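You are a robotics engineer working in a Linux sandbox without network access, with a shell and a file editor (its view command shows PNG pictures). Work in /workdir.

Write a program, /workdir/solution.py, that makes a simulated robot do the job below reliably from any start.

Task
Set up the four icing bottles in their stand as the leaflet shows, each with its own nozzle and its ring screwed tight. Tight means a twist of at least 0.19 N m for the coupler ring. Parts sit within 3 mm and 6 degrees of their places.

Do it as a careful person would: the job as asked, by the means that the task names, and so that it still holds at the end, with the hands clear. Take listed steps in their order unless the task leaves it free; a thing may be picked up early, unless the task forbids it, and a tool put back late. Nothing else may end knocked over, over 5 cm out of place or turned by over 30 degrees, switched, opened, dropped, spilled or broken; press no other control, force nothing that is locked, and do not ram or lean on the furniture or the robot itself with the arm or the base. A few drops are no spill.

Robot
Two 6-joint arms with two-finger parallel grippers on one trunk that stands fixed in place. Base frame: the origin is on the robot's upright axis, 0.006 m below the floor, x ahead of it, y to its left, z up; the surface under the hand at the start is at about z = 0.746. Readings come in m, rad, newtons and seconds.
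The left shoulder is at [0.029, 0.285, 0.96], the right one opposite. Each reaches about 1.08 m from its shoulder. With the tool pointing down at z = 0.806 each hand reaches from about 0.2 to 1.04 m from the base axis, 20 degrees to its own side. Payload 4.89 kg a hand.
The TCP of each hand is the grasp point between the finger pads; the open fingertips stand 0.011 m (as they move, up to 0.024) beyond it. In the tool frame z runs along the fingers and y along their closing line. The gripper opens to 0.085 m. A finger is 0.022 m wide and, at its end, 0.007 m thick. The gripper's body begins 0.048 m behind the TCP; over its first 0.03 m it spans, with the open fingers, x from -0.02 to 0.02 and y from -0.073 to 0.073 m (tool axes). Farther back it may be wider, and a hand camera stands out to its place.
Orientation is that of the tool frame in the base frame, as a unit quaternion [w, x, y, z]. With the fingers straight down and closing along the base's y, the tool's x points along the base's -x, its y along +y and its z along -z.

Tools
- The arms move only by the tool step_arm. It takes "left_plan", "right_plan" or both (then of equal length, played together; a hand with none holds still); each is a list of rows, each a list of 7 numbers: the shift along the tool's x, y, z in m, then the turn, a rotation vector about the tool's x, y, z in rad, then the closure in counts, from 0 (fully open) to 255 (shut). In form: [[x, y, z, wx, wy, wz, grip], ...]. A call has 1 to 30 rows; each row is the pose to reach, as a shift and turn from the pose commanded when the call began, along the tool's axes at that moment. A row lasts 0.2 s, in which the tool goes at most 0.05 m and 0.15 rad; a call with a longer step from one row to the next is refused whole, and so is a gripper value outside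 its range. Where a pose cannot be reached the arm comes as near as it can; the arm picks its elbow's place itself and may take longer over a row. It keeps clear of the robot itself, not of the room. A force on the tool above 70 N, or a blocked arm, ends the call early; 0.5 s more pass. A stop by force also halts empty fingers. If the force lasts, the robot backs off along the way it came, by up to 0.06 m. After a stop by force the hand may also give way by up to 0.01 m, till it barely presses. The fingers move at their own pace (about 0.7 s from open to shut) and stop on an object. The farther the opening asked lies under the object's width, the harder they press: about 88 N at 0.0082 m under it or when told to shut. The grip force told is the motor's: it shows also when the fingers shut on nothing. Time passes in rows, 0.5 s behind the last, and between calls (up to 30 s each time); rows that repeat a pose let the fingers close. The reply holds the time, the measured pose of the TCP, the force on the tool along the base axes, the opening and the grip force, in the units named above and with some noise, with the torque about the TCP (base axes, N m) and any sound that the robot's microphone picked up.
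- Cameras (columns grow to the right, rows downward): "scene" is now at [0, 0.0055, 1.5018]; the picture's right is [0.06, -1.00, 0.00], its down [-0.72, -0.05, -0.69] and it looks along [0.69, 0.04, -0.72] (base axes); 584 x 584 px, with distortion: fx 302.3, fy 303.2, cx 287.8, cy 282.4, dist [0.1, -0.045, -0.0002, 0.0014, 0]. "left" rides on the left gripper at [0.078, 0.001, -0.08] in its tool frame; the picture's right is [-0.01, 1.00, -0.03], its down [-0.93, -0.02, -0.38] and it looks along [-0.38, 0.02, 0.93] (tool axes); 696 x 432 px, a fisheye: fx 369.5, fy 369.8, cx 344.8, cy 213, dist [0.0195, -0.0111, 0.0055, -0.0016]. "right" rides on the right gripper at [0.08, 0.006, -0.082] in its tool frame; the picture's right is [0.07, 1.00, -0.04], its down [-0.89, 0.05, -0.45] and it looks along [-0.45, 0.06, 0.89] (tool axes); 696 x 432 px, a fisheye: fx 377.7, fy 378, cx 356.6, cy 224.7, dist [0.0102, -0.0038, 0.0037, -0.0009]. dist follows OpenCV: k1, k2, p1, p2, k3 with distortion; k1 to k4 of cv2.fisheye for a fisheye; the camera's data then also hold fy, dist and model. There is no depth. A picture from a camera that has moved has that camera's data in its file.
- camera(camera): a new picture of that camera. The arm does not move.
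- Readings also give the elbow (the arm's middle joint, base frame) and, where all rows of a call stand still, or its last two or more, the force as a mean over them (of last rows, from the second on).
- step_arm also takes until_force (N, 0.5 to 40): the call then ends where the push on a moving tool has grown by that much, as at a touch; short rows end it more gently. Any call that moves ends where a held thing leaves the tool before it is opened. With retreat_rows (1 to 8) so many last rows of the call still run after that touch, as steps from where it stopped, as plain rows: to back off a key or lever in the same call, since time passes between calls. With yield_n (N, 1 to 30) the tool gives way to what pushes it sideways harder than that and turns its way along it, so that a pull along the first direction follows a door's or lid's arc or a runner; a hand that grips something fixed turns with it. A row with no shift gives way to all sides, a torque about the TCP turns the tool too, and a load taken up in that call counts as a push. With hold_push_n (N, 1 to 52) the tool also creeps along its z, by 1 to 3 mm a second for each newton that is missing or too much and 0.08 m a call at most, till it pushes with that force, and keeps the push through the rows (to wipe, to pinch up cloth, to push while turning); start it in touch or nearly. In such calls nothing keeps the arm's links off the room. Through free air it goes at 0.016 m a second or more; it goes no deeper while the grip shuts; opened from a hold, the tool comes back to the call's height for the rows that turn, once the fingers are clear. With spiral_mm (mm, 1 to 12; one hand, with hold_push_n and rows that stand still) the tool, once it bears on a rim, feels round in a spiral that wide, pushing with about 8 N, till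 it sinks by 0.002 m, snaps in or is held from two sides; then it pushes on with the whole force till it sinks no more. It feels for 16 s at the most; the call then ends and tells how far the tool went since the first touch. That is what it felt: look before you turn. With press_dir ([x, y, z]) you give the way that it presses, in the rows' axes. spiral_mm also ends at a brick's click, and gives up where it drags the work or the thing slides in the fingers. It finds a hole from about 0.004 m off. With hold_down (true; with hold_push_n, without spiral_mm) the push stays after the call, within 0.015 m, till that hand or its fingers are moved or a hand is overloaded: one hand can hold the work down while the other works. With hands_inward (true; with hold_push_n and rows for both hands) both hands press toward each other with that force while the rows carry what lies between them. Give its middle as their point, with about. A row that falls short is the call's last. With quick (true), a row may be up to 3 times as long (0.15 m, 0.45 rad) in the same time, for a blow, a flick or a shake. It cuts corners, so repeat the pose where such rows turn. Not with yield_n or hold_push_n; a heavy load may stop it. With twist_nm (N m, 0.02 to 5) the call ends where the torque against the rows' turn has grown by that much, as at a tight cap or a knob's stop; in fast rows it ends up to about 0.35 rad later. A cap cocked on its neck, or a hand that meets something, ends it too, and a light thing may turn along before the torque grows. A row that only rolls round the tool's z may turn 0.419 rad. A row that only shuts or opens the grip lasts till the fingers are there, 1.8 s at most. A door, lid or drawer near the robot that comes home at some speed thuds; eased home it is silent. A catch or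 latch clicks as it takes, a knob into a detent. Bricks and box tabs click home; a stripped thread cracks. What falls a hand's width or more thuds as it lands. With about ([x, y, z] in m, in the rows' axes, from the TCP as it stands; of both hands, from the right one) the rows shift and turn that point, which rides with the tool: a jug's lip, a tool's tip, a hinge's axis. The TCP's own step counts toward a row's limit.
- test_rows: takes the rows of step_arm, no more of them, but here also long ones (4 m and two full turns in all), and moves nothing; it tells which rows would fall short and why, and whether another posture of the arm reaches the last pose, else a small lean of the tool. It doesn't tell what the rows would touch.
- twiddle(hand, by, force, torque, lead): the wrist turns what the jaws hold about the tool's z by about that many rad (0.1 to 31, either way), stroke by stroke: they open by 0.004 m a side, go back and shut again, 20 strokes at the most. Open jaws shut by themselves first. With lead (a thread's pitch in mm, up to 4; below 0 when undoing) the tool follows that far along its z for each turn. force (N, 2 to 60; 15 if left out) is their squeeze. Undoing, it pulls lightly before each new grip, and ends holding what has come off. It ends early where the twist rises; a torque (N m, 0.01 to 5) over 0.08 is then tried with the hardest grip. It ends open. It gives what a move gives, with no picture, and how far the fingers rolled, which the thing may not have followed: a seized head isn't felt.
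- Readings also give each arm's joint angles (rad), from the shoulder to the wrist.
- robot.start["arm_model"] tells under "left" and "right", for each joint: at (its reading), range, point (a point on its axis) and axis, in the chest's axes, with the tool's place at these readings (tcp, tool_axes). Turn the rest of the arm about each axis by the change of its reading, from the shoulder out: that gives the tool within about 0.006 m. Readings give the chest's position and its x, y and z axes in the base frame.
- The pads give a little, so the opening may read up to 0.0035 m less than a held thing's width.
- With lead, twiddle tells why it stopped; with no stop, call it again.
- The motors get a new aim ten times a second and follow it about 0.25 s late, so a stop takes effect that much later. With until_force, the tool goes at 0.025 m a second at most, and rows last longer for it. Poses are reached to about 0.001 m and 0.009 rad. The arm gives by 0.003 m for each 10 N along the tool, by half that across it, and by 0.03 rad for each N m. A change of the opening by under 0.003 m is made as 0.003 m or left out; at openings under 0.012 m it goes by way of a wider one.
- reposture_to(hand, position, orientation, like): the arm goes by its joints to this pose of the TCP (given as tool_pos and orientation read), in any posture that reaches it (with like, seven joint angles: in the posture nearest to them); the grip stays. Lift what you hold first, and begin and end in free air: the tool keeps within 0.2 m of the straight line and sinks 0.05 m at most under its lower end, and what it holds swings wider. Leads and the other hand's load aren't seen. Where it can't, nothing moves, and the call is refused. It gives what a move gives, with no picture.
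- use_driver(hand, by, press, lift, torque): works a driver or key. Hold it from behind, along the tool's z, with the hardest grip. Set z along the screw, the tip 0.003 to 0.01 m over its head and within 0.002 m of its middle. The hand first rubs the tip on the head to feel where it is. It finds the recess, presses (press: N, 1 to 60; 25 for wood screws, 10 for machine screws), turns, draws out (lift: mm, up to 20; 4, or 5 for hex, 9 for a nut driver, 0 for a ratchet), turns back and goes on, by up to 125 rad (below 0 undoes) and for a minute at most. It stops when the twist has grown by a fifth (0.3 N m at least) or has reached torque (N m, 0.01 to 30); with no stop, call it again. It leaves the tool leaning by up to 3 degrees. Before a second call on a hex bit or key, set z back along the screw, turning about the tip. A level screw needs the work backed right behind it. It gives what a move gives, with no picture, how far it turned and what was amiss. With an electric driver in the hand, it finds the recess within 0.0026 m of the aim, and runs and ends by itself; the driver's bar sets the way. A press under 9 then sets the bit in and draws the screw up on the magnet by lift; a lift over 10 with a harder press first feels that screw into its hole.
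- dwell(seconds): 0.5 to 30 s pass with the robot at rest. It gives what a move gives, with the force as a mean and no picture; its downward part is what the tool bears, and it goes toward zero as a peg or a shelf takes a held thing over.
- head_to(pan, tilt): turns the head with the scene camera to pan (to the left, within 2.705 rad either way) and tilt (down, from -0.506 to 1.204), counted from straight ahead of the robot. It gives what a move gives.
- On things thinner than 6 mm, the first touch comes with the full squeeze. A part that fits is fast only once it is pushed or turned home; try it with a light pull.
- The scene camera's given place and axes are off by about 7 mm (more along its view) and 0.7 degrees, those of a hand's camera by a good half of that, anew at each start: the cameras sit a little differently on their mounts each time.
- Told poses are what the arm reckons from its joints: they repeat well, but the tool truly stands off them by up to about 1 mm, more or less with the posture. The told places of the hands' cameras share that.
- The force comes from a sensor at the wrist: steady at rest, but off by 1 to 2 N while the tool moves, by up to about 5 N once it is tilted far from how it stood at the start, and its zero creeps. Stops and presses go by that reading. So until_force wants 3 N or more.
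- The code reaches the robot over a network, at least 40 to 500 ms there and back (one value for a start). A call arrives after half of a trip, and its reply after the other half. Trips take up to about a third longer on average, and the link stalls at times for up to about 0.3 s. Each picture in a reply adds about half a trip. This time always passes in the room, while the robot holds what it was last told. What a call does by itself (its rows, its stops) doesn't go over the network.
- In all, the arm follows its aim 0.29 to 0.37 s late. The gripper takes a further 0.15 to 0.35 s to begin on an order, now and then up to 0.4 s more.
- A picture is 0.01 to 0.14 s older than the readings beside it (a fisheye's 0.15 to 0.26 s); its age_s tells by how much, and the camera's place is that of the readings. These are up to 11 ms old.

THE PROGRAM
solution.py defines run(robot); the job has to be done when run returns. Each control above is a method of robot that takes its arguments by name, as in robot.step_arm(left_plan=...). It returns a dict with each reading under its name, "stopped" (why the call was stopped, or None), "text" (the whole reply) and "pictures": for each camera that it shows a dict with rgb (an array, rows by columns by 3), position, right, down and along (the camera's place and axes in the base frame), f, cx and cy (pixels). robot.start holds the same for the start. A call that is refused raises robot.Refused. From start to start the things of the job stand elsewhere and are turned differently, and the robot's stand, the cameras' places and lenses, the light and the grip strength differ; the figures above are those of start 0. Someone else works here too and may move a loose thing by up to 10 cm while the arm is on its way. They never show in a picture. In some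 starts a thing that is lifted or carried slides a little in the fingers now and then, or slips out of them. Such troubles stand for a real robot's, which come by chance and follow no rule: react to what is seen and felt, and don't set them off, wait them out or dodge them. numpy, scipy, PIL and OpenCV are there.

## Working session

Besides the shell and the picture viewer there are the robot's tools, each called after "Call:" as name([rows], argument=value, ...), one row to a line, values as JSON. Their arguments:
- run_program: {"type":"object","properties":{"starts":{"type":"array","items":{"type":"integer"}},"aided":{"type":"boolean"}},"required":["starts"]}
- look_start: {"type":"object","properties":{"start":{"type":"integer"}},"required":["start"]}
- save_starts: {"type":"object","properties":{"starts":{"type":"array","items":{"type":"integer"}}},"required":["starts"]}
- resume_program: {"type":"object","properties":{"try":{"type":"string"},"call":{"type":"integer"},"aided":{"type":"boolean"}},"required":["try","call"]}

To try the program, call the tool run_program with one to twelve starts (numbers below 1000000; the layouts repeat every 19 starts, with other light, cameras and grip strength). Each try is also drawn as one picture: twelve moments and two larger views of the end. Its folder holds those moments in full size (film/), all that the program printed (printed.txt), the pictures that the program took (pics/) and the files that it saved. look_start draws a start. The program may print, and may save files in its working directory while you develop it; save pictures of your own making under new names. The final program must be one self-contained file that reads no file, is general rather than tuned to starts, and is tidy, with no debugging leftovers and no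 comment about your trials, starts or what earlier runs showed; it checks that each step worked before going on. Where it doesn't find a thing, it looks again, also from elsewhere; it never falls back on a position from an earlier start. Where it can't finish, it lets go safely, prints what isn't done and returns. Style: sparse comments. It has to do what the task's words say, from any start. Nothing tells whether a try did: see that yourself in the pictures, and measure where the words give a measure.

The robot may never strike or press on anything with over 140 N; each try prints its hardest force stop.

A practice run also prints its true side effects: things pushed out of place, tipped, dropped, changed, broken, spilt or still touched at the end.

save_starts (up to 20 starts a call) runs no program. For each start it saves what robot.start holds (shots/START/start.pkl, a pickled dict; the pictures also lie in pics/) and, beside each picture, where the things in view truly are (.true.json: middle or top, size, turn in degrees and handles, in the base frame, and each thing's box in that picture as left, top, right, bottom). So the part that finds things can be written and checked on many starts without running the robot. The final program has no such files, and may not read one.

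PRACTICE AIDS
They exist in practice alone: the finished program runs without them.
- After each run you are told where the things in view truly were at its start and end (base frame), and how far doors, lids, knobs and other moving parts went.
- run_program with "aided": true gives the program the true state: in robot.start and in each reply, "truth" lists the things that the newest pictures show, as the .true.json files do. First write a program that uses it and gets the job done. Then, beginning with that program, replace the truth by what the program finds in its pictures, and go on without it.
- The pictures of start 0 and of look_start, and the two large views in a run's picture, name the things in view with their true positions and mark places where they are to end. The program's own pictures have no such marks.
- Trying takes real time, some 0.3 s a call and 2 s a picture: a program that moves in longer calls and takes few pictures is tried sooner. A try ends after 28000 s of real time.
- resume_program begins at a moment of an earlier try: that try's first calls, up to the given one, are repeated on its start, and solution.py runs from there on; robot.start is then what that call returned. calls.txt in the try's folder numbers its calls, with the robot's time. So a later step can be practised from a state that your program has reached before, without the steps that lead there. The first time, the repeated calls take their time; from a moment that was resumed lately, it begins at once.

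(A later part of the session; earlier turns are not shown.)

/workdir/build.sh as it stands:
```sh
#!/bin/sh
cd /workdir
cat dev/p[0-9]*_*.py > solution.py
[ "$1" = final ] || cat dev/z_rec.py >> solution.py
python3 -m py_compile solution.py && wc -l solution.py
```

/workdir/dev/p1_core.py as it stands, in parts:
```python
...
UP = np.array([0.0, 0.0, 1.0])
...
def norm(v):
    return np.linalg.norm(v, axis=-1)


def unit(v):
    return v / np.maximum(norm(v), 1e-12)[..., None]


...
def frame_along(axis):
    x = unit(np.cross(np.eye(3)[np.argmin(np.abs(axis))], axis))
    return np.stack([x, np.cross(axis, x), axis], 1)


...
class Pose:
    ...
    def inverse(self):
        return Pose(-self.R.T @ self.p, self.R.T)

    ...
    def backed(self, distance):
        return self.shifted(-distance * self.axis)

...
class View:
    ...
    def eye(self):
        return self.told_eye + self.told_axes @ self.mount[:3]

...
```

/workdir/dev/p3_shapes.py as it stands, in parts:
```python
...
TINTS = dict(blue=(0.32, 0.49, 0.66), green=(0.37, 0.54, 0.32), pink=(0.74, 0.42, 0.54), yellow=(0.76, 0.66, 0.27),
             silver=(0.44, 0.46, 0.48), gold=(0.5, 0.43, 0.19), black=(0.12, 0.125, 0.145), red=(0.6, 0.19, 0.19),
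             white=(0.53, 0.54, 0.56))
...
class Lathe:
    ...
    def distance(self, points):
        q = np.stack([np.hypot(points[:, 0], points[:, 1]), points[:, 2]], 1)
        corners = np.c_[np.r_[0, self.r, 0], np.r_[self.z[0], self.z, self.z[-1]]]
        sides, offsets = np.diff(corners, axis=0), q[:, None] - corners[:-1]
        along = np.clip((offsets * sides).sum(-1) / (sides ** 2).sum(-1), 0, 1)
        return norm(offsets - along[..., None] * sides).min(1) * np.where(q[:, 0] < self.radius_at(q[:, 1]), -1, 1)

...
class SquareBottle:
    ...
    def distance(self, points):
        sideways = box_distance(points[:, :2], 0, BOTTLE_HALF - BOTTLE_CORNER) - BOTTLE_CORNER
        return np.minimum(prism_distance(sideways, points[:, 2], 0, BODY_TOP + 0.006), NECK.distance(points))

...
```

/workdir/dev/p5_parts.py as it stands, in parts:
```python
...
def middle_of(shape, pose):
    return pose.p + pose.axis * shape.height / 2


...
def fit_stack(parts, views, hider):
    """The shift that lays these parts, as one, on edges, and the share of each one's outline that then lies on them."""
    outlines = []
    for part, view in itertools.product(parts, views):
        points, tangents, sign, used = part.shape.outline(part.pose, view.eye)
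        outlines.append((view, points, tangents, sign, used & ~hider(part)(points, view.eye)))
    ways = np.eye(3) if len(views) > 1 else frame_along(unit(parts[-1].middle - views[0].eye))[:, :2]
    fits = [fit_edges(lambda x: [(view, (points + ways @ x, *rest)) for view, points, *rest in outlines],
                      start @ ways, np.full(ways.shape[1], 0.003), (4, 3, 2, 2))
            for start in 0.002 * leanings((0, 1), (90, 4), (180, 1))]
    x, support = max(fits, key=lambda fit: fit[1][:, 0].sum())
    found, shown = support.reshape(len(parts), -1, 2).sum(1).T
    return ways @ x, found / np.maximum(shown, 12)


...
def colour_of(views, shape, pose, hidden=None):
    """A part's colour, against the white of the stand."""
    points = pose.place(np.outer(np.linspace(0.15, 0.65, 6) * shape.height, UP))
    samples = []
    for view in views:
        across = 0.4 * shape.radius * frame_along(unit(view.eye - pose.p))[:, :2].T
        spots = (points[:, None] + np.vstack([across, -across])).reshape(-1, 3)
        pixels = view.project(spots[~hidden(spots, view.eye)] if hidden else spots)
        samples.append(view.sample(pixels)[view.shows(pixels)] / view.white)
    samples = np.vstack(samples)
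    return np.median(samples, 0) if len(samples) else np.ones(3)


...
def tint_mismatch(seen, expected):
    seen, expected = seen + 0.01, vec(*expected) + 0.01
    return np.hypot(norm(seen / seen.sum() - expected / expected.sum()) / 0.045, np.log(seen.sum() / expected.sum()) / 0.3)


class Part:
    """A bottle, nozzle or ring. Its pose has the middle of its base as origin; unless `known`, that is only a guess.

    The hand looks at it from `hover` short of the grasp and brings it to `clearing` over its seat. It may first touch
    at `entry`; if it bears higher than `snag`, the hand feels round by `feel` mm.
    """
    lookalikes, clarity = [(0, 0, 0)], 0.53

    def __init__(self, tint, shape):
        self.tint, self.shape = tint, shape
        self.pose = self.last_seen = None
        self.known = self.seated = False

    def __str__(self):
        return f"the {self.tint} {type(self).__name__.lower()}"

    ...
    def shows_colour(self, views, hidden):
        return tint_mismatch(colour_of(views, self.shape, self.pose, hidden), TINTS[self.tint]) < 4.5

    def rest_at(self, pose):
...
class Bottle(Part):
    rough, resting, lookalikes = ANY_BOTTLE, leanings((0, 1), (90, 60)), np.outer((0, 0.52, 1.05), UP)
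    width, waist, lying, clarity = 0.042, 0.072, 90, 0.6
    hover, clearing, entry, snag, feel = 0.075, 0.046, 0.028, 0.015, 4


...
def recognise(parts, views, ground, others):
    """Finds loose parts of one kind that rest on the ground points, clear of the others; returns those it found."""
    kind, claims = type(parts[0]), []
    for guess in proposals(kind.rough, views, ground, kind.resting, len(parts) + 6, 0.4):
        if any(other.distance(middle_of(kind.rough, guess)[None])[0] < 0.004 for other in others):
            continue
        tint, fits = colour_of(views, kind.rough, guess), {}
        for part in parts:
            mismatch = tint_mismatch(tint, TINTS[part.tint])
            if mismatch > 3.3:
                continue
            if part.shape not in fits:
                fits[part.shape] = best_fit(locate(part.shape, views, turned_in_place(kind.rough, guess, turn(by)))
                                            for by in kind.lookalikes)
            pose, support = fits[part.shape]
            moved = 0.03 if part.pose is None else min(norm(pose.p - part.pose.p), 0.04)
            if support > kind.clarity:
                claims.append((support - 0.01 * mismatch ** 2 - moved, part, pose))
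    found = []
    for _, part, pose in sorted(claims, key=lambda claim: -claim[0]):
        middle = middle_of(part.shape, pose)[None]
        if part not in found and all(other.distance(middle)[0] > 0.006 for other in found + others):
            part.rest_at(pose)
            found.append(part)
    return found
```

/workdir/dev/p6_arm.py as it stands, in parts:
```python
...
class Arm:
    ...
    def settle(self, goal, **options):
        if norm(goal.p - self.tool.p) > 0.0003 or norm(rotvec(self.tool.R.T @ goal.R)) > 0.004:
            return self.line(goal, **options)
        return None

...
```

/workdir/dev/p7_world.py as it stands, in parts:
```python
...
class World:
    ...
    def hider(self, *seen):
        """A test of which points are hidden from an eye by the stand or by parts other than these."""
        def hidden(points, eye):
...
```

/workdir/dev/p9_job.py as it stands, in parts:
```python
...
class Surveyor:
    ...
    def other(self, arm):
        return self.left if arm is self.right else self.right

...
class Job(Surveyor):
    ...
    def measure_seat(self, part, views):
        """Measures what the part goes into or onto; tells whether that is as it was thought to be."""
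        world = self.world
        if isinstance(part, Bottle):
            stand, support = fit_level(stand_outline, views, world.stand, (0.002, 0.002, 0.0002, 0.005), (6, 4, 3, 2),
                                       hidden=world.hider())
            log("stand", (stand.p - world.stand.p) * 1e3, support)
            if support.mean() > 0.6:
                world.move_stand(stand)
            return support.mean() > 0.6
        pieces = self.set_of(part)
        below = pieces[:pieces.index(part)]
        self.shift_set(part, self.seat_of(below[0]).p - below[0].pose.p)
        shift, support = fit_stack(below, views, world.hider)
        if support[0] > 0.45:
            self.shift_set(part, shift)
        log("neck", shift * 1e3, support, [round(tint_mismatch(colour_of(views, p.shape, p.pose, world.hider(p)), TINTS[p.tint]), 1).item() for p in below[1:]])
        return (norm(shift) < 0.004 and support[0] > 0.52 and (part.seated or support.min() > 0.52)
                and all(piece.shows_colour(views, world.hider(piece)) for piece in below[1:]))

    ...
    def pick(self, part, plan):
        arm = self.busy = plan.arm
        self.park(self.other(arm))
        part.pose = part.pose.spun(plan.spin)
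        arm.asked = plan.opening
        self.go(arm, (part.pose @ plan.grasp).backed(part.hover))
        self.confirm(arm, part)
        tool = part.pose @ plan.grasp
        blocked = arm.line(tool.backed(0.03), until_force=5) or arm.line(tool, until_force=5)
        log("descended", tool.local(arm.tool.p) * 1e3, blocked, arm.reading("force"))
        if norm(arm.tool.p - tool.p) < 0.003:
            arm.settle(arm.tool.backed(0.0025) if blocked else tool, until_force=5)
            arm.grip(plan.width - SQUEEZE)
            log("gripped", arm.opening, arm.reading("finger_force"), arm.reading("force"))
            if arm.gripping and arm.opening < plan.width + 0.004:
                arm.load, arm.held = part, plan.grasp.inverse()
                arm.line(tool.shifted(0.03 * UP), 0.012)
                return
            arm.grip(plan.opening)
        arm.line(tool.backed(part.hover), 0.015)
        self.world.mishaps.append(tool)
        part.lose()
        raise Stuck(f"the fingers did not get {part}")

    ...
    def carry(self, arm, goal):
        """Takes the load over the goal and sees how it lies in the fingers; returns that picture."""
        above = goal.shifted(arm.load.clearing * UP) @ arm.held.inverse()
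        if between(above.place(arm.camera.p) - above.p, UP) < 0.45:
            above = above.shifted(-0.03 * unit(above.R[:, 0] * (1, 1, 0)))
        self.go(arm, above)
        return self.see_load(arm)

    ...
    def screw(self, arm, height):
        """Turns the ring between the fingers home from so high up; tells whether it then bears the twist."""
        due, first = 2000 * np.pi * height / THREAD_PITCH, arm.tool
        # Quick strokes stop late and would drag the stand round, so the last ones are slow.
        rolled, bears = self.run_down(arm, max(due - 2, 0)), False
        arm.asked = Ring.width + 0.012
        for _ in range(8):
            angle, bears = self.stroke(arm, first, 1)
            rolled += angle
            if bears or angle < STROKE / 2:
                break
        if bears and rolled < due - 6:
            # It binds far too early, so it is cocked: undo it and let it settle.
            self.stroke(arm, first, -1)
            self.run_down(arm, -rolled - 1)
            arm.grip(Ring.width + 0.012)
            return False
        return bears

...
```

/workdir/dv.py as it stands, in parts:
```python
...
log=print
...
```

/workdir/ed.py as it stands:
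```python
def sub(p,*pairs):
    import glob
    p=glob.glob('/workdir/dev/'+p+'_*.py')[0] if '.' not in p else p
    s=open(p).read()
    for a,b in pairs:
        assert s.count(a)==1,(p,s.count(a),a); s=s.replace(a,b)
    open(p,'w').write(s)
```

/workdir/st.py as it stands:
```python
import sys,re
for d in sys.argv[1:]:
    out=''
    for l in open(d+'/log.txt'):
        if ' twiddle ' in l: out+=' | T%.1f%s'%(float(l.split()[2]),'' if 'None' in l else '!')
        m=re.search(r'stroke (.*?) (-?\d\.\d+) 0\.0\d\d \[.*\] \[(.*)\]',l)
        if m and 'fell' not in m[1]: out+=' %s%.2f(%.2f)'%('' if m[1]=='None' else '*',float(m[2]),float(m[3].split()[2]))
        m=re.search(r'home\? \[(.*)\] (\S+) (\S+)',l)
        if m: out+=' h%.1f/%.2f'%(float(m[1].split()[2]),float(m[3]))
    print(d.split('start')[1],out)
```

```bash
cd /workdir && cat dev/p3_shapes.py dev/p4_find.py; cat ed.py
```

```text
# The things of the job. The leaflet gives the order of the steps and each bottle's pocket and nozzle.

COLOURS = ("blue", "green", "pink", "yellow")
NOZZLES = ("silver", "gold", "black", "red")
LABEL_RGB = vec([70, 125, 210], [100, 175, 95], [240, 140, 195], [240, 225, 100])
TINTS = dict(blue=(0.32, 0.49, 0.66), green=(0.37, 0.54, 0.32), pink=(0.74, 0.42, 0.54), yellow=(0.76, 0.66, 0.27),
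             silver=(0.44, 0.46, 0.48), gold=(0.5, 0.43, 0.19), black=(0.12, 0.125, 0.145), red=(0.6, 0.19, 0.19),
             white=(0.53, 0.54, 0.56))
TABLE_GUESS, TABLE_WIDTH = 0.742, 1.2
STAND_HEIGHT, POCKET_FLOOR, POCKET_HALF, POCKET_Y = 0.04, 0.012, 0.02175, 0.013
POCKET_PITCH = 0.07
POCKET_X = POCKET_PITCH * (np.arange(4) - 1.5)
PAN_FLOOR, PAN_RIM, PEG_TOP = 0.004, 0.014, 0.023
PAN_HALF, MAT_HALF, MAT_AT = vec(0.115, 0.16), vec(0.08, 0.12), vec(-0.02, -0.025)
PEGS = vec(*itertools.product((-0.06, 0.02), (0.06, 0, -0.06, -0.115)))
BOTTLE_HALF, BOTTLE_CORNER, BODY_TOP, NECK_TOP, BOTTLE_TOP = 0.021, 0.0095, 0.078, 0.11, 0.12
RING_START, RING_HOME, THREAD_PITCH = 0.107, 0.098, 3.0
TWIST = 0.28  # N m, a safe margin over the 0.19 that counts as tight
TEMPLATE_STEP = 6


def box_distance(points, centre, half):
    q = np.abs(points - centre) - half
    return norm(np.maximum(q, 0)) + np.minimum(q.max(-1), 0)


def prism_distance(sideways, z, low, high):
    upward = np.maximum(low - z, z - high)
    return np.hypot(np.maximum(sideways, 0), np.maximum(upward, 0)) + np.minimum(np.maximum(sideways, upward), 0)


class Lathe:
    """A solid of revolution, given as (height, radius) from its base up; marks are (height, radius, sign) circles."""

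    def __init__(self, profile, marks=(), sign=0, count=40):
        self.z, self.r = np.array(profile, float).T / 1000
        self.marks = [(z / 1000, r / 1000, s) for z, r, s in marks]
        self.sign, self.count = sign, count
        self.height, self.radius = self.z[-1], self.r.max()

    def radius_at(self, z):
        return np.interp(z, self.z + 1e-7 * np.arange(len(self.z)), self.r, left=-1, right=-1)

    def hides(self, points, eye, margin=0.0):
        """Which points, in the solid's own axes, it covers from the eye."""
        along = unit(eye - points)[:, None] * np.linspace(0.001, 1.2 * self.height + self.radius, 24)[:, None]
        q = points[:, None] + along
        return (np.hypot(q[..., 0], q[..., 1]) < self.radius_at(q[..., 2]) + margin).any(1)

    def distance(self, points):
        q = np.stack([np.hypot(points[:, 0], points[:, 1]), points[:, 2]], 1)
        corners = np.c_[np.r_[0, self.r, 0], np.r_[self.z[0], self.z, self.z[-1]]]
        sides, offsets = np.diff(corners, axis=0), q[:, None] - corners[:-1]
        along = np.clip((offsets * sides).sum(-1) / (sides ** 2).sum(-1), 0, 1)
        return norm(offsets - along[..., None] * sides).min(1) * np.where(q[:, 0] < self.radius_at(q[:, 1]), -1, 1)

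    @cached_property
    def surface(self):
        return vec(*[r * level(a) + z * UP for z, r in zip(self.z, self.r) for a in np.radians(np.arange(0, 360, 30))])

    @cached_property
    def templates(self):
        """Outline points and normals as complex numbers, for each angle between the axis and the line of sight."""
        spots, normals = [], []
        for angle in np.radians(np.clip(np.arange(0, 181, TEMPLATE_STEP), 1, 179)):
            toward, up = vec(np.sin(angle), 0, np.cos(angle)), vec(-np.cos(angle), 0, np.sin(angle))
            points, tangents, _, used = self.outline(Pose(-self.height / 2 * UP, np.eye(3)), 0.3 * toward)
            pick = np.flatnonzero(used)[np.linspace(0, used.sum() - 1, 32).round().astype(int)]
            flat = up + 1j * np.cross(up, toward)
            spots.append(points[pick] @ flat / (1 - points[pick] @ toward / 0.3))
            normals.append(1j * (tangents[pick] @ flat))
        return np.array(spots, np.complex64), np.array(normals)

    def outline(self, pose, eye):
        base, axis = pose.p, pose.axis
        toward = eye - base
        x = unit(toward - axis * (toward @ axis) + 1e-7 * frame_along(axis)[:, 0])
        frame = np.stack([x, np.cross(axis, x), axis], 1)
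        e = toward @ frame
        z, r = np.r_[self.z[0], self.z, self.z[-1]], np.r_[0, self.r, 0]
        dz, dr = np.diff(z), np.diff(r)

        def facing(i, cos):
            return dz[i] * (e[0] * cos - r[i]) - dr[i] * (e[2] - z[i]) > 0

        def circle(height, radius):
            a = np.linspace(0, 2 * np.pi, self.count if radius > 0.0085 else self.count // 2, endpoint=False)
            return (np.stack([radius * np.cos(a), radius * np.sin(a), 0 * a + height], 1),
                    np.stack([-np.sin(a), np.cos(a), 0 * a], 1), np.cos(a))

        parts = []
        for i in range(1, len(z) - 1):
            if dr[i - 1] * dz[i] - dz[i - 1] * dr[i] > 0.3 * np.hypot(dz[i], dr[i]) * np.hypot(dz[i - 1], dr[i - 1]):
                points, tangents, cos = circle(z[i], r[i])
                below, above = facing(i - 1, cos), facing(i, cos)
                parts.append((points, tangents * np.where(above, 1, -1)[:, None], self.sign, below != above))
            if dz[i] > 0.003 and i < len(z) - 2:
                cos = (r[i] + dr[i] / dz[i] * (e[2] - z[i])) / e[0]
                s = np.linspace(0, 1, 4 if dz[i] < 0.008 else 7 if dz[i] < 0.02 else 15)[:-1]
                s = s + 0.5 / len(s)
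                for side in (1, -1):
                    c = np.clip(cos, -1, 1)
                    radial = vec(c, side * np.sqrt(1 - c * c), 0)
                    points = np.outer(r[i] + s * dr[i], radial) + np.outer(z[i] + s * dz[i], UP)
                    tangent = side * unit(dr[i] * radial + dz[i] * UP)
                    parts.append((points, np.tile(tangent, (len(s), 1)), self.sign, np.full(len(s), abs(cos) < 0.98)))
        for height, radius, sign in self.marks:
            points, tangents, _ = circle(height, radius)
            up = 1 if height > self.z[0] else -1
            parts.append((points, up * tangents, sign, np.full(len(points), up * (e[2] - height) > 0.2 * e[0])))
        points, tangents, used = (np.concatenate([p[k] for p in parts]) for k in (0, 1, 3))
        signs = np.concatenate([np.full(len(p[0]), p[2]) for p in parts])
        used[used] = ~self.hides(points[used], e, -3e-4)
        return base + points @ frame.T, tangents @ frame.T, signs, used


class SquareBottle:
    """A body with rounded corners under a turned neck."""
    height, radius = BOTTLE_TOP, BOTTLE_HALF
    corners = rectangle(0, 0, BOTTLE_HALF - BOTTLE_CORNER, BOTTLE_HALF - BOTTLE_CORNER)
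    surface = np.vstack([rectangle(0, 0, half, half) + z * UP
                         for z, half in [(z, BOTTLE_HALF) for z in np.linspace(0, BODY_TOP, 6)] + [(NECK_TOP, 0.01)]])

    @property
    def templates(self):
        return ANY_BOTTLE.templates

    def distance(self, points):
        sideways = box_distance(points[:, :2], 0, BOTTLE_HALF - BOTTLE_CORNER) - BOTTLE_CORNER
        return np.minimum(prism_distance(sideways, points[:, 2], 0, BODY_TOP + 0.006), NECK.distance(points))

    def hides(self, points, eye, margin=0.0):
        along = unit(eye - points)[:, None] * np.linspace(0.002, 0.2, 50)[:, None]
        return (self.distance((points[:, None] + along).reshape(-1, 3)).reshape(len(points), -1) < margin).any(1)

    def outline(self, pose, eye):
        e, parts = pose.local(eye), []
        for z, side in ((0.002, -1), (BODY_TOP, 1)):
            points, tangents = polygon_outline(rectangle(0, 0, BOTTLE_HALF, BOTTLE_HALF) + z * UP, 0.004, 0.0085)
            outward = np.cross(tangents, UP)
            wall, end = (((e - points) * n).sum(1) > 0 for n in (outward, outward + side * 0.8 * UP))
            parts.append((points, tangents * np.where(end, side, -side)[:, None], wall != end))
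        toward = e - self.corners
        for side in (1, -1):
            grazing = heading(toward.T) + side * np.arccos(np.minimum(BOTTLE_CORNER / norm(toward[:, :2]), 1))
            k = (side * wrap(grazing - heading(e))).argmin()
            points = self.corners[k] + BOTTLE_CORNER * level(grazing[k]) + np.outer(np.linspace(0.008, 0.072, 14), UP)
            parts.append((points, np.tile(side * UP, (14, 1)), np.full(14, np.abs(e[:2]).max() > 0.03)))
        points, tangents, used = (np.concatenate([part[k] for part in parts]) for k in range(3))
        body = pose.place(points), tangents @ pose.R.T, np.zeros(len(points)), used & ~NECK.hides(points, e, 0.001)
        return tuple(np.concatenate(pair) for pair in zip(body, NECK.outline(pose, eye)))


NECK = Lathe([(90, 16.5), (95, 16.5), (95, 13.3), (110, 13.3), (110, 9.6), (116, 9.3), (120, 7.2)], [(120, 5.4, 0)])
BOTTLE = SquareBottle()
ANY_BOTTLE = Lathe([(2, 23), (78, 23), (90, 16.5), (95, 16.5), (95, 13.3), (110, 13.3), (120, 7.2)], [(120, 5.4, 0)])
RING = Lathe([(0, 18), (15, 18), (16, 17.2)], [(16, 11.8, -1), (0, 14, -1)])
CONES = {name: Lathe([(0, 13.1), (1.5, 13.1), (1.5, 11.6), (12, 10.95), (height, tip)], [(0, 10.2, -1)])
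         for name, height, tip in zip(NOZZLES, (42, 39.6, 43.6, 36), (1.7, 5.3, 4.4, 6.1))}
ANY_CONE = Lathe([(0, 13.1), (1.5, 13.1), (1.5, 11.6), (12, 10.95), (40, 4)])


def flat_outline(pose, polygons):
    """Outline of polygons, given as (corners, spacing, inset, sign), that lie in a pose's plane."""
    parts = [polygon_outline(*polygon[:3]) for polygon in polygons]
    points, tangents = (np.vstack([part[k] for part in parts]) for k in (0, 1))
    signs = np.concatenate([np.full(len(part[0]), polygon[3]) for part, polygon in zip(parts, polygons)])
    return pose.place(points), tangents @ pose.R.T, signs, np.ones(len(points), bool)


def stand_outline(pose):
    return flat_outline(pose, [(rectangle(0, 0, 0.1502, 0.0502), 0.008, 0.005, 1)]
                        + [(rectangle(x, POCKET_Y, POCKET_HALF, POCKET_HALF)[::-1], 0.006, 0.004, 1) for x in POCKET_X])


def mat_outline(pose):
    return flat_outline(pose, [(rectangle(*MAT_AT, *MAT_HALF), 0.006, 0.004, 0)])


# Finding the large things in a picture

GRID = 0.004


def match_pattern(views, images, z, area, half, paint, yaws, noise):
    """Where the level pattern paint(x, y) at height z correlates best with the views' images, and how well."""
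    def cells(reach):
        return np.meshgrid(*(GRID * np.arange(-round(r / GRID), round(r / GRID) + 1) for r in reach), indexing="ij")

    pattern = cv2.GaussianBlur(paint(*cells(half)).astype(np.float32), (0, 0), 0.7)
    middle, reach = np.mean(area, 1), np.ptp(area, axis=1) / 2
    x, y = cells([norm(reach) + max(half)] * 2)
    top, seen = 0, 0
    for view, image in zip(views, images):
        pixels = view.project(np.stack([x + middle[0], y + middle[1], np.full_like(x, z)], -1))
        shown = view.shows(pixels)[..., None].astype(np.float32)
        top, seen = top + shown * np.atleast_3d(view.sample(pixels, image)), seen + shown
    if not np.any(seen):
        return -1, None
    top = np.where(seen > 0, top / np.maximum(seen, 1), np.median((top / np.maximum(seen, 1))[seen[..., 0] > 0], axis=0))
    grain = np.random.default_rng(0).normal(0, noise, top.shape).astype(np.float32)
    inner = tuple(slice(n // 2, -(n // 2)) for n in pattern.shape[:2])
    spots, best = np.stack([x[inner], y[inner]], -1), (-1, None)
    for yaw in yaws:
        warp = cv2.getRotationMatrix2D(((len(x) - 1) / 2,) * 2, -np.degrees(yaw), 1)
        scores = cv2.matchTemplate(np.atleast_3d(cv2.warpAffine(top, warp, x.shape, borderMode=cv2.BORDER_REPLICATE))
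                                   + grain, pattern, cv2.TM_CCOEFF_NORMED)
        places = spots @ yawed(yaw)[:2, :2].T
        scores[np.any(np.abs(places) > reach, -1)] = -1
        at = np.unravel_index(scores.argmax(), scores.shape)
        if scores[at] > best[0]:
            best = scores[at], Pose([*(middle + places[at]), z], yawed(yaw))
    return best


def within(x, y, centre, half):
    return (np.abs(x - centre[0]) < half[0]) & (np.abs(y - centre[1]) < half[1])


def around(pose, reach):
    return pose.p[:2, None] + vec(-reach, reach)


def spot_stand(views, table, area=((0.3, 0.95), (-0.4, 0.45))):
    def paint(x, y):
        out = np.where(within(x, y, (0, 0), (0.15, 0.05)), 225.0, 160.0)[..., None] * np.ones(3)
        for at, rgb in zip(POCKET_X, LABEL_RGB):
            out[within(x, y, (at, POCKET_Y), (POCKET_HALF, POCKET_HALF))] = 125
            out[within(x, y, (at, -0.0335), (0.025, 0.008))] = rgb * 0.85
        return out

    score, pose = match_pattern(views, [view.image for view in views], table + STAND_HEIGHT, area, (0.175, 0.075),
                                paint, np.radians(np.arange(0, 360, 4)), 4)
    return pose if score > 0.35 else None


def spot_pan(views, table, area=((0.4, 1.0), (-0.6, 0.2))):
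    def paint(x, y):
        return np.where(within(x, y, MAT_AT, MAT_HALF), 1.0, np.where(within(x, y, (0, 0), PAN_HALF), -0.6, 0.0))

    def blueness(view):
        image = np.log((view.image[..., 2] + 8) / (view.image[..., 0] + 8))
        ground = view.project(grid((0.4, 0.85), (-0.45, 0.45), 0.025) + table * UP)
        return np.clip(image - np.median(np.r_[view.sample(ground, image)[view.shows(ground)], 0]), -0.2, 0.3).astype(np.float32)

    score, pose = match_pattern(views, [blueness(view) for view in views], table + PAN_RIM, area, PAN_HALF + 0.02,
                                paint, np.radians(np.arange(0, 360, 4)), 0.03)
    return pose if score > 0.45 else None


def spot_leaflet(views, table):
    """The middle of the leaflet's lower edge; x points away from its face."""
    def paint(x, y):
        return ((x > 0) & (np.abs(y) < 0.21 + 0.08 * x)) * 1.0

    score, pose = match_pattern(views, [np.log(view.image.min(-1) + 8) for view in views], table, [(0.7, 1.15), (-0.4, 0.4)],
                                (0.04, 0.26), paint, np.radians(np.arange(-24, 25, 2)), 0.06)
    return pose if score > 0.5 else None


def spot_wall(views, table):
    """The table's left edge, with y pointing into the lighter wall; beyond its right edge all is browner."""
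    yaws, offsets = np.radians(np.arange(-20, 21)), np.arange(0.4, 0.98, 0.004)
    lines = [Pose([0.7, offset, table], yawed(yaw)) for yaw in yaws for offset in offsets]

    def evidence(across, weights):
        sides = [grid((-0.35, 0.3), (across + side,) * 2, 0.016) for side in (0.01, -0.01)]
        points, total, seen = np.array([[line.place(side) for line in lines] for side in sides]), 0, 0
        for view in views:
            pixels = view.project(points)
            shown = view.shows(pixels).all(0)
            total += shown * np.tanh(np.subtract(*view.sample(pixels, np.log(view.image + 8))) @ weights)
            seen += shown
        return (total / np.maximum(seen, 1)).mean(1).reshape(len(yaws), -1)

    left, right = evidence(0, (3, 3, 1)), evidence(-TABLE_WIDTH, (-6, 0, 6))
    score = left + 0.2 * right + cv2.dilate(right, np.ones((5, 15)))
    return lines[score.argmax()] if score.max() > 0.5 else None
def sub(p,*pairs):
    import glob
    p=glob.glob('/workdir/dev/'+p+'_*.py')[0] if '.' not in p else p
    s=open(p).read()
    for a,b in pairs:
        assert s.count(a)==1,(p,s.count(a),a); s=s.replace(a,b)
    open(p,'w').write(s)
```

```bash
cd /workdir && python3 - <<'E'
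from ed import sub
sub('p9',
 ("UP) < 0.45:\n            above", "UP) < 0.6:\n            above"),
 ("(part.seated or support.min() > 0.52)", "(part.seated or support.min() > 0.42)"),
 ("        for _ in range(8):\n            angle, bears", "        for _ in range(12):\n            angle, bears"),
 ("        log(\"neck\", shift * 1e3, support, [round(tint_mismatch(colour_of(views, p.shape, p.pose, world.hider(p)), TINTS[p.tint]), 1).item() for p in below[1:]])\n",
  "        log(\"neck\", shift * 1e3, support, [p.shows_colour(views, world.hider(p)) for p in below[1:]])\n"),
 ("""        if norm(arm.tool.p - tool.p) < 0.003:
            arm.settle(arm.tool.backed(0.0025) if blocked else tool, until_force=5)
""", """        if norm(arm.tool.p - tool.p) < part.shortfall:
            tool = arm.tool.backed(0.0025) if blocked else tool
            arm.settle(tool, until_force=5)
"""),
 ("arm.load, arm.held = part, plan.grasp.inverse()", "arm.load, arm.held = part, tool.inverse() @ part.pose"),
)
sub('p5',
 ("ways = np.eye(3) if len(views) > 1 else frame_along(unit(parts[-1].middle - views[0].eye))[:, :2]",
  "ways = frame_along(UP if len(views) > 1 else unit(parts[-1].middle - views[0].eye))[:, :2]"),
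 ('''"""A part's colour, against the white of the stand."""''', '''"""A part's colour against the white of the stand, or None if it is hidden."""'''),
 ("if len(samples) else np.ones(3)", "if len(samples) else None"),
 ("        return tint_mismatch(colour_of(views, self.shape, self.pose, hidden), TINTS[self.tint]) < 4.5\n",
  "        seen = colour_of(views, self.shape, self.pose, hidden)\n        return seen is None or tint_mismatch(seen, TINTS[self.tint]) < 4.5\n"),
 ("""        if any(other.distance(middle_of(kind.rough, guess)[None])[0] < 0.004 for other in others):
            continue
        tint, fits = colour_of(views, kind.rough, guess), {}
""", """        tint, fits = colour_of(views, kind.rough, guess), {}
        if tint is None or any(other.distance(middle_of(kind.rough, guess)[None])[0] < 0.004 for other in others):
            continue
"""),
 ("    lookalikes, clarity = [(0, 0, 0)], 0.53\n", "    lookalikes, clarity, shortfall = [(0, 0, 0)], 0.53, 0.003\n"),
 ("    width, waist, lying, clarity = 0.042, 0.072, 90, 0.6\n", "    width, waist, lying, clarity, shortfall = 0.042, 0.072, 90, 0.6, 0.006\n"),
)
E
grep -h descended runs/019*/log.txt | awk '{print $0}' | grep -v None | head -20; ./build.sh; cat fake.py | head -80
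```

```text
1937 solution.py
# kinematic stand-in for the robot, to test planning without the simulator
from dv import *
import time,sys
class Fake:
    class Refused(Exception): pass
    def __init__(s,start):
        s.start=start; s.st=dict(s.start); s.rows=0
    def step_arm(s,**kw):
        for h in ('left','right'):
            if h+'_plan' in kw:
                rows=np.array(kw[h+'_plan']); s.rows+=len(rows)+3
                prev=np.zeros(7)
                for r in rows:
                    assert norm(r[:3]-prev[:3])<=0.05 and norm(rotvec(turn(prev[3:6]).T@turn(r[3:6])))<=0.15,(r,prev)
                    prev=r
                P=Pose(s.st[h+'_tool_pos'],Rotation.from_quat(np.roll(s.st[h+'_orientation'],-1)).as_matrix())@Pose(r[:3],turn(r[3:6]))
                s.st[h+'_tool_pos']=P.p; s.st[h+'_orientation']=np.roll(Rotation.from_matrix(P.R).as_quat(),1)
                s.st[h+'_grip_width']=np.interp(-r[6],-np.array((255, 230, 200, 160, 120, 80, 40, 0)),(0, 0.0083, 0.0182, 0.0323, 0.0452, 0.0584, 0.0723, 0.085))
        return dict(s.st,stopped=None)
    def camera(s,camera): return dict(pictures=s.start['pictures'])
def make(n):
    W=pickle.load(open(f'v/world{n}.pkl','rb'))
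    f=Fake(W['start']); j=Job(f); w=j.world
    for k,v in W['w'].items(): setattr(w,k,Pose(*v))
    w.scenes=[View(W['start']['pictures']['scene'],np.zeros(6))]
    w.table=w.stand.p[2]-.04; w.unknown_below=0.; w.doubt=.02
    for a in j.arms: a.mount[:]=W['mounts'][a.side]; a.check_load=lambda:None
    for p,q in zip(w.parts,W['parts']):
        p.pose=Pose(*q); p.known=True
        if p.pose.tilt>2.4: p.pose=turned_in_place(p.shape,p.pose,turn([np.pi,0,0]))
    return f,j,w
def beta(plan): return np.degrees(np.arctan2(-plan.grasp.axis[0], -plan.grasp.axis[2]))
if __name__=='__main__':
  for n in (DATA[int(sys.argv[1])::2] if len(sys.argv)==2 else map(int,sys.argv[2:])):
    f,j,w=make(n); out=f'{n} (L{n%19}):'; t0=time.time(); tp=0
    for part in w.parts:
      try:
        for hop in range(3):
            seat=j.seat_of(part); step = 90 if isinstance(part, Bottle) else 15
            t1=time.time()
            plan = plan_move(w, part, [seat.spun(a) for a in np.radians(np.arange(0, 360, step))], j.busy)
            direct=plan is not None
            plan=plan or plan_relay(w,part,j.busy); tp+=time.time()-t1
            if plan is None: out+=f' {part.tint}:NONE'; break
            out+=' %s%s[t%.0f b%.0f c%.1f%s]'%(plan.arm.side[0],'' if direct else 'RELAY',np.degrees(part.pose.tilt),beta(plan),plan.cost,' z%.0f'%(1e3*plan.grasp.place(vec(0,0,.024))[2]) if abs(beta(plan))<50 else ' d%.1f'%(1e3*abs(plan.grasp.place(vec(0,0,.0243))[0])))
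            arm=j.busy=plan.arm; j.park(j.other(arm)); part.pose=part.pose.spun(plan.spin); arm.asked=plan.opening
            tool=part.pose@plan.grasp
            j.go(arm,tool.backed(part.hover)); arm.line(tool); arm.grip(plan.width); arm.load,arm.held=part,plan.grasp.inverse()
            arm.line(tool.shifted(.03*UP))
            above = plan.goal.shifted(part.clearing * UP) @ arm.held.inverse()
            j.go(arm,above); plan_landing(w,arm); arm.line(plan.goal@plan.grasp); j.release(arm)
            if direct: part.seated=True; break
        if isinstance(part,Ring):
            plan=plan_turning(w,part,j.busy)
            out+='T:NONE' if plan is None else 'T%s%.1f'%(plan.arm.side[0],plan.cost)
            if plan:
                arm=j.busy=plan.arm; j.park(j.other(arm)); arm.asked=plan.opening
                j.go(arm,(part.pose.spun(plan.spin) @ plan.grasp).backed(RETREAT)); t=arm.tool; arm.roll_to(t.spun(Posture(arm,t).roll+2.7)); arm.roll_to(t)
      except Stuck as e: out+=f' STUCK({e})'; part.pose=j.seat_of(part); j.left.load=j.right.load=None
    print(out,'motion %.0fs cpu %.0f plan %.0f'%(f.rows*.2,time.time()-t0,tp),flush=True)
```

```bash
cd /workdir && python3 - <<'E'
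from ed import sub
sub('p8', ("0.06, 0.9, 30","0.06, 0.6, 30"))
E
cat > build.sh <<'E'
#!/bin/sh
cd /workdir
if [ "$1" = final ]; then cat dev/p[0-9]*_*.py | grep -vE '^\s*log(_text)?\(' > solution.py
else cat dev/p[0-9]*_*.py dev/z_rec.py $2 > solution.py; fi
python3 -m py_compile solution.py && wc -l solution.py
E
./build.sh; (time python3 fake.py x 41) 2>&1 | tail -5; python3 st.py runs/019* | head -50; python3 -m pyflakes --version; python3 -m pycodestyle --version
```

```text
1937 solution.py
41 (L3): l[t0 b-15 c1.3 z56] l[t0 b-15 c1.3 z56] l[t0 b-0 c0.8 z58] l[t0 b-0 c0.9 z58] l[t0 b15 c3.7 z6] r[t102 b90 c9.4 d5.6] r[t103 b90 c6.9 d5.6] r[t99 b90 c6.8 d5.6] r[t0 b-0 c2.7 z2]Tr1.2 r[t0 b-0 c2.8 z2]Tr1.2 r[t0 b-0 c2.9 z2]Tr1.3 r[t0 b15 c3.9 z9]Tr1.3 motion 306s cpu 30 plan 21

real	0m30.459s
user	0m30.562s
sys	0m0.056s
100  | T16.8 0.90(0.05) 0.89(0.18) *0.18(-0.04) h-0.1/0.85 | T16.4 0.89(0.04) 0.90(0.03) *0.56(-0.02) h0.2/0.88 | T16.8 0.90(0.02) 0.89(0.19) *0.13(-0.01) h1.6/0.84 | T16.8 0.89(0.04) 0.89(0.16) *0.16(-0.02) h0.7/0.62
106  | T16.8 0.90(0.06) 0.89(0.17) *0.33(0.01) h0.2/0.81 | T16.8 0.90(0.06) 0.89(0.21) *0.14(0.03) h1.1/0.79 | T15.7 | T16.8 0.90(0.08) 0.90(0.16) *0.31(0.04) h2.1/0.84 | T16.8 0.89(0.07) 0.89(0.13) *0.35(0.02) h0.8/0.74
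109  | T16.8 0.90(0.03) 0.89(0.12) *0.34(0.01) h-1.0/0.79 | T16.8 0.89(0.04) 0.89(0.14) *0.35(0.01) h0.8/0.89 | T16.8 0.90(0.00) 0.90(0.09) *0.38(-0.01) h1.3/0.87 | T16.8 0.90(0.03) 0.90(0.04) *0.57(0.05) h0.1/0.56
114  | T16.8 0.90(0.01) 0.90(0.15) *0.30(0.00) h-0.3/0.82 | T16.8 0.90(0.05) 0.90(0.16) *0.31(0.00) h0.7/0.83 | T16.8 0.90(0.03) 0.90(0.13) *0.34(0.00) h1.3/0.73 | T16.8 0.90(0.05) 0.89(0.15) *0.33(-0.01) h1.7/0.78
116  | T16.8 0.90(0.03) 0.90(0.08) *0.33(0.14) h1.2/0.83 | T16.8 0.90(0.01) 0.89(0.11) *0.30(0.17) h1.4/0.82 | T16.8 0.90(0.03) 0.89(0.10) *0.28(0.12) h1.9/0.78 | T16.8 0.90(0.01) 0.90(0.08) *0.36(0.15) h0.2/0.87
51  | T16.8 0.89(0.00) 0.90(0.11) *0.33(0.09) h-0.7/0.85 | T16.8 0.89(0.02) 0.90(0.05) *0.40(0.18) h1.1/0.75 | T16.8 0.90(0.00) 0.90(0.08) *0.35(0.24) h1.5/0.87 | T16.8 0.90(0.01) 0.89(0.08) *0.30(0.25) h0.3/0.35
56  | T16.8 0.90(0.01) 0.90(0.14) *0.29(0.13) h0.3/0.85 | T16.8 0.90(0.04) 0.89(0.16) *0.29(0.02) h1.3/0.77 | T16.8 0.90(0.03) 0.90(0.03) *0.59(0.13) h1.5/0.79 | T15.2 | T16.8 0.90(0.02) 0.89(0.11) *0.38(0.11) h0.7/0.70
96  | T16.8 0.89(0.02) 0.89(0.15) *0.32(0.13) h-0.8/0.66 | T16.8 0.90(0.02) 0.90(0.12) *0.25(-0.01) h0.4/0.74 | T16.4 0.90(0.03) 0.90(0.02) *0.67(-0.01) h1.1/0.77 | T14.8 | T16.8 0.90(0.02) 0.90(0.11) *0.34(0.13) h1.3/0.87
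98  | T16.8 0.90(0.04) 0.90(0.09) *0.45(-0.01) h1.4/0.88 | T16.8 0.90(0.04) 0.89(0.15) *0.43(0.00) h-0.4/0.58 | T16.8 0.90(0.04) 0.89(0.13) *0.33(0.02) h1.6/0.82 | T8.7 0.90(0.04) 0.90(0.04) 0.90(0.03) 0.90(0.04) 0.90(0.05) 0.90(0.06) 0.90(0.06) 0.90(0.04) h1.6/0.84 | T1.3 0.90(0.04) 0.89(0.27) *0.13(0.01) h0.5/0.77
99  | T16.8 0.90(0.03) 0.89(0.13) *0.33(0.23) h0.7/0.86 | T16.8 0.90(0.03) 0.89(0.15) *0.25(0.00) h-1.0/0.67 | T16.8 0.90(0.03) 0.89(0.17) *0.29(0.22) h1.5/0.82 | T16.8 0.90(0.07) 0.89(0.17) *0.29(0.28) h-2.0/0.63
python3.13: No module named pyflakes
python3.13: No module named pycodestyle
```

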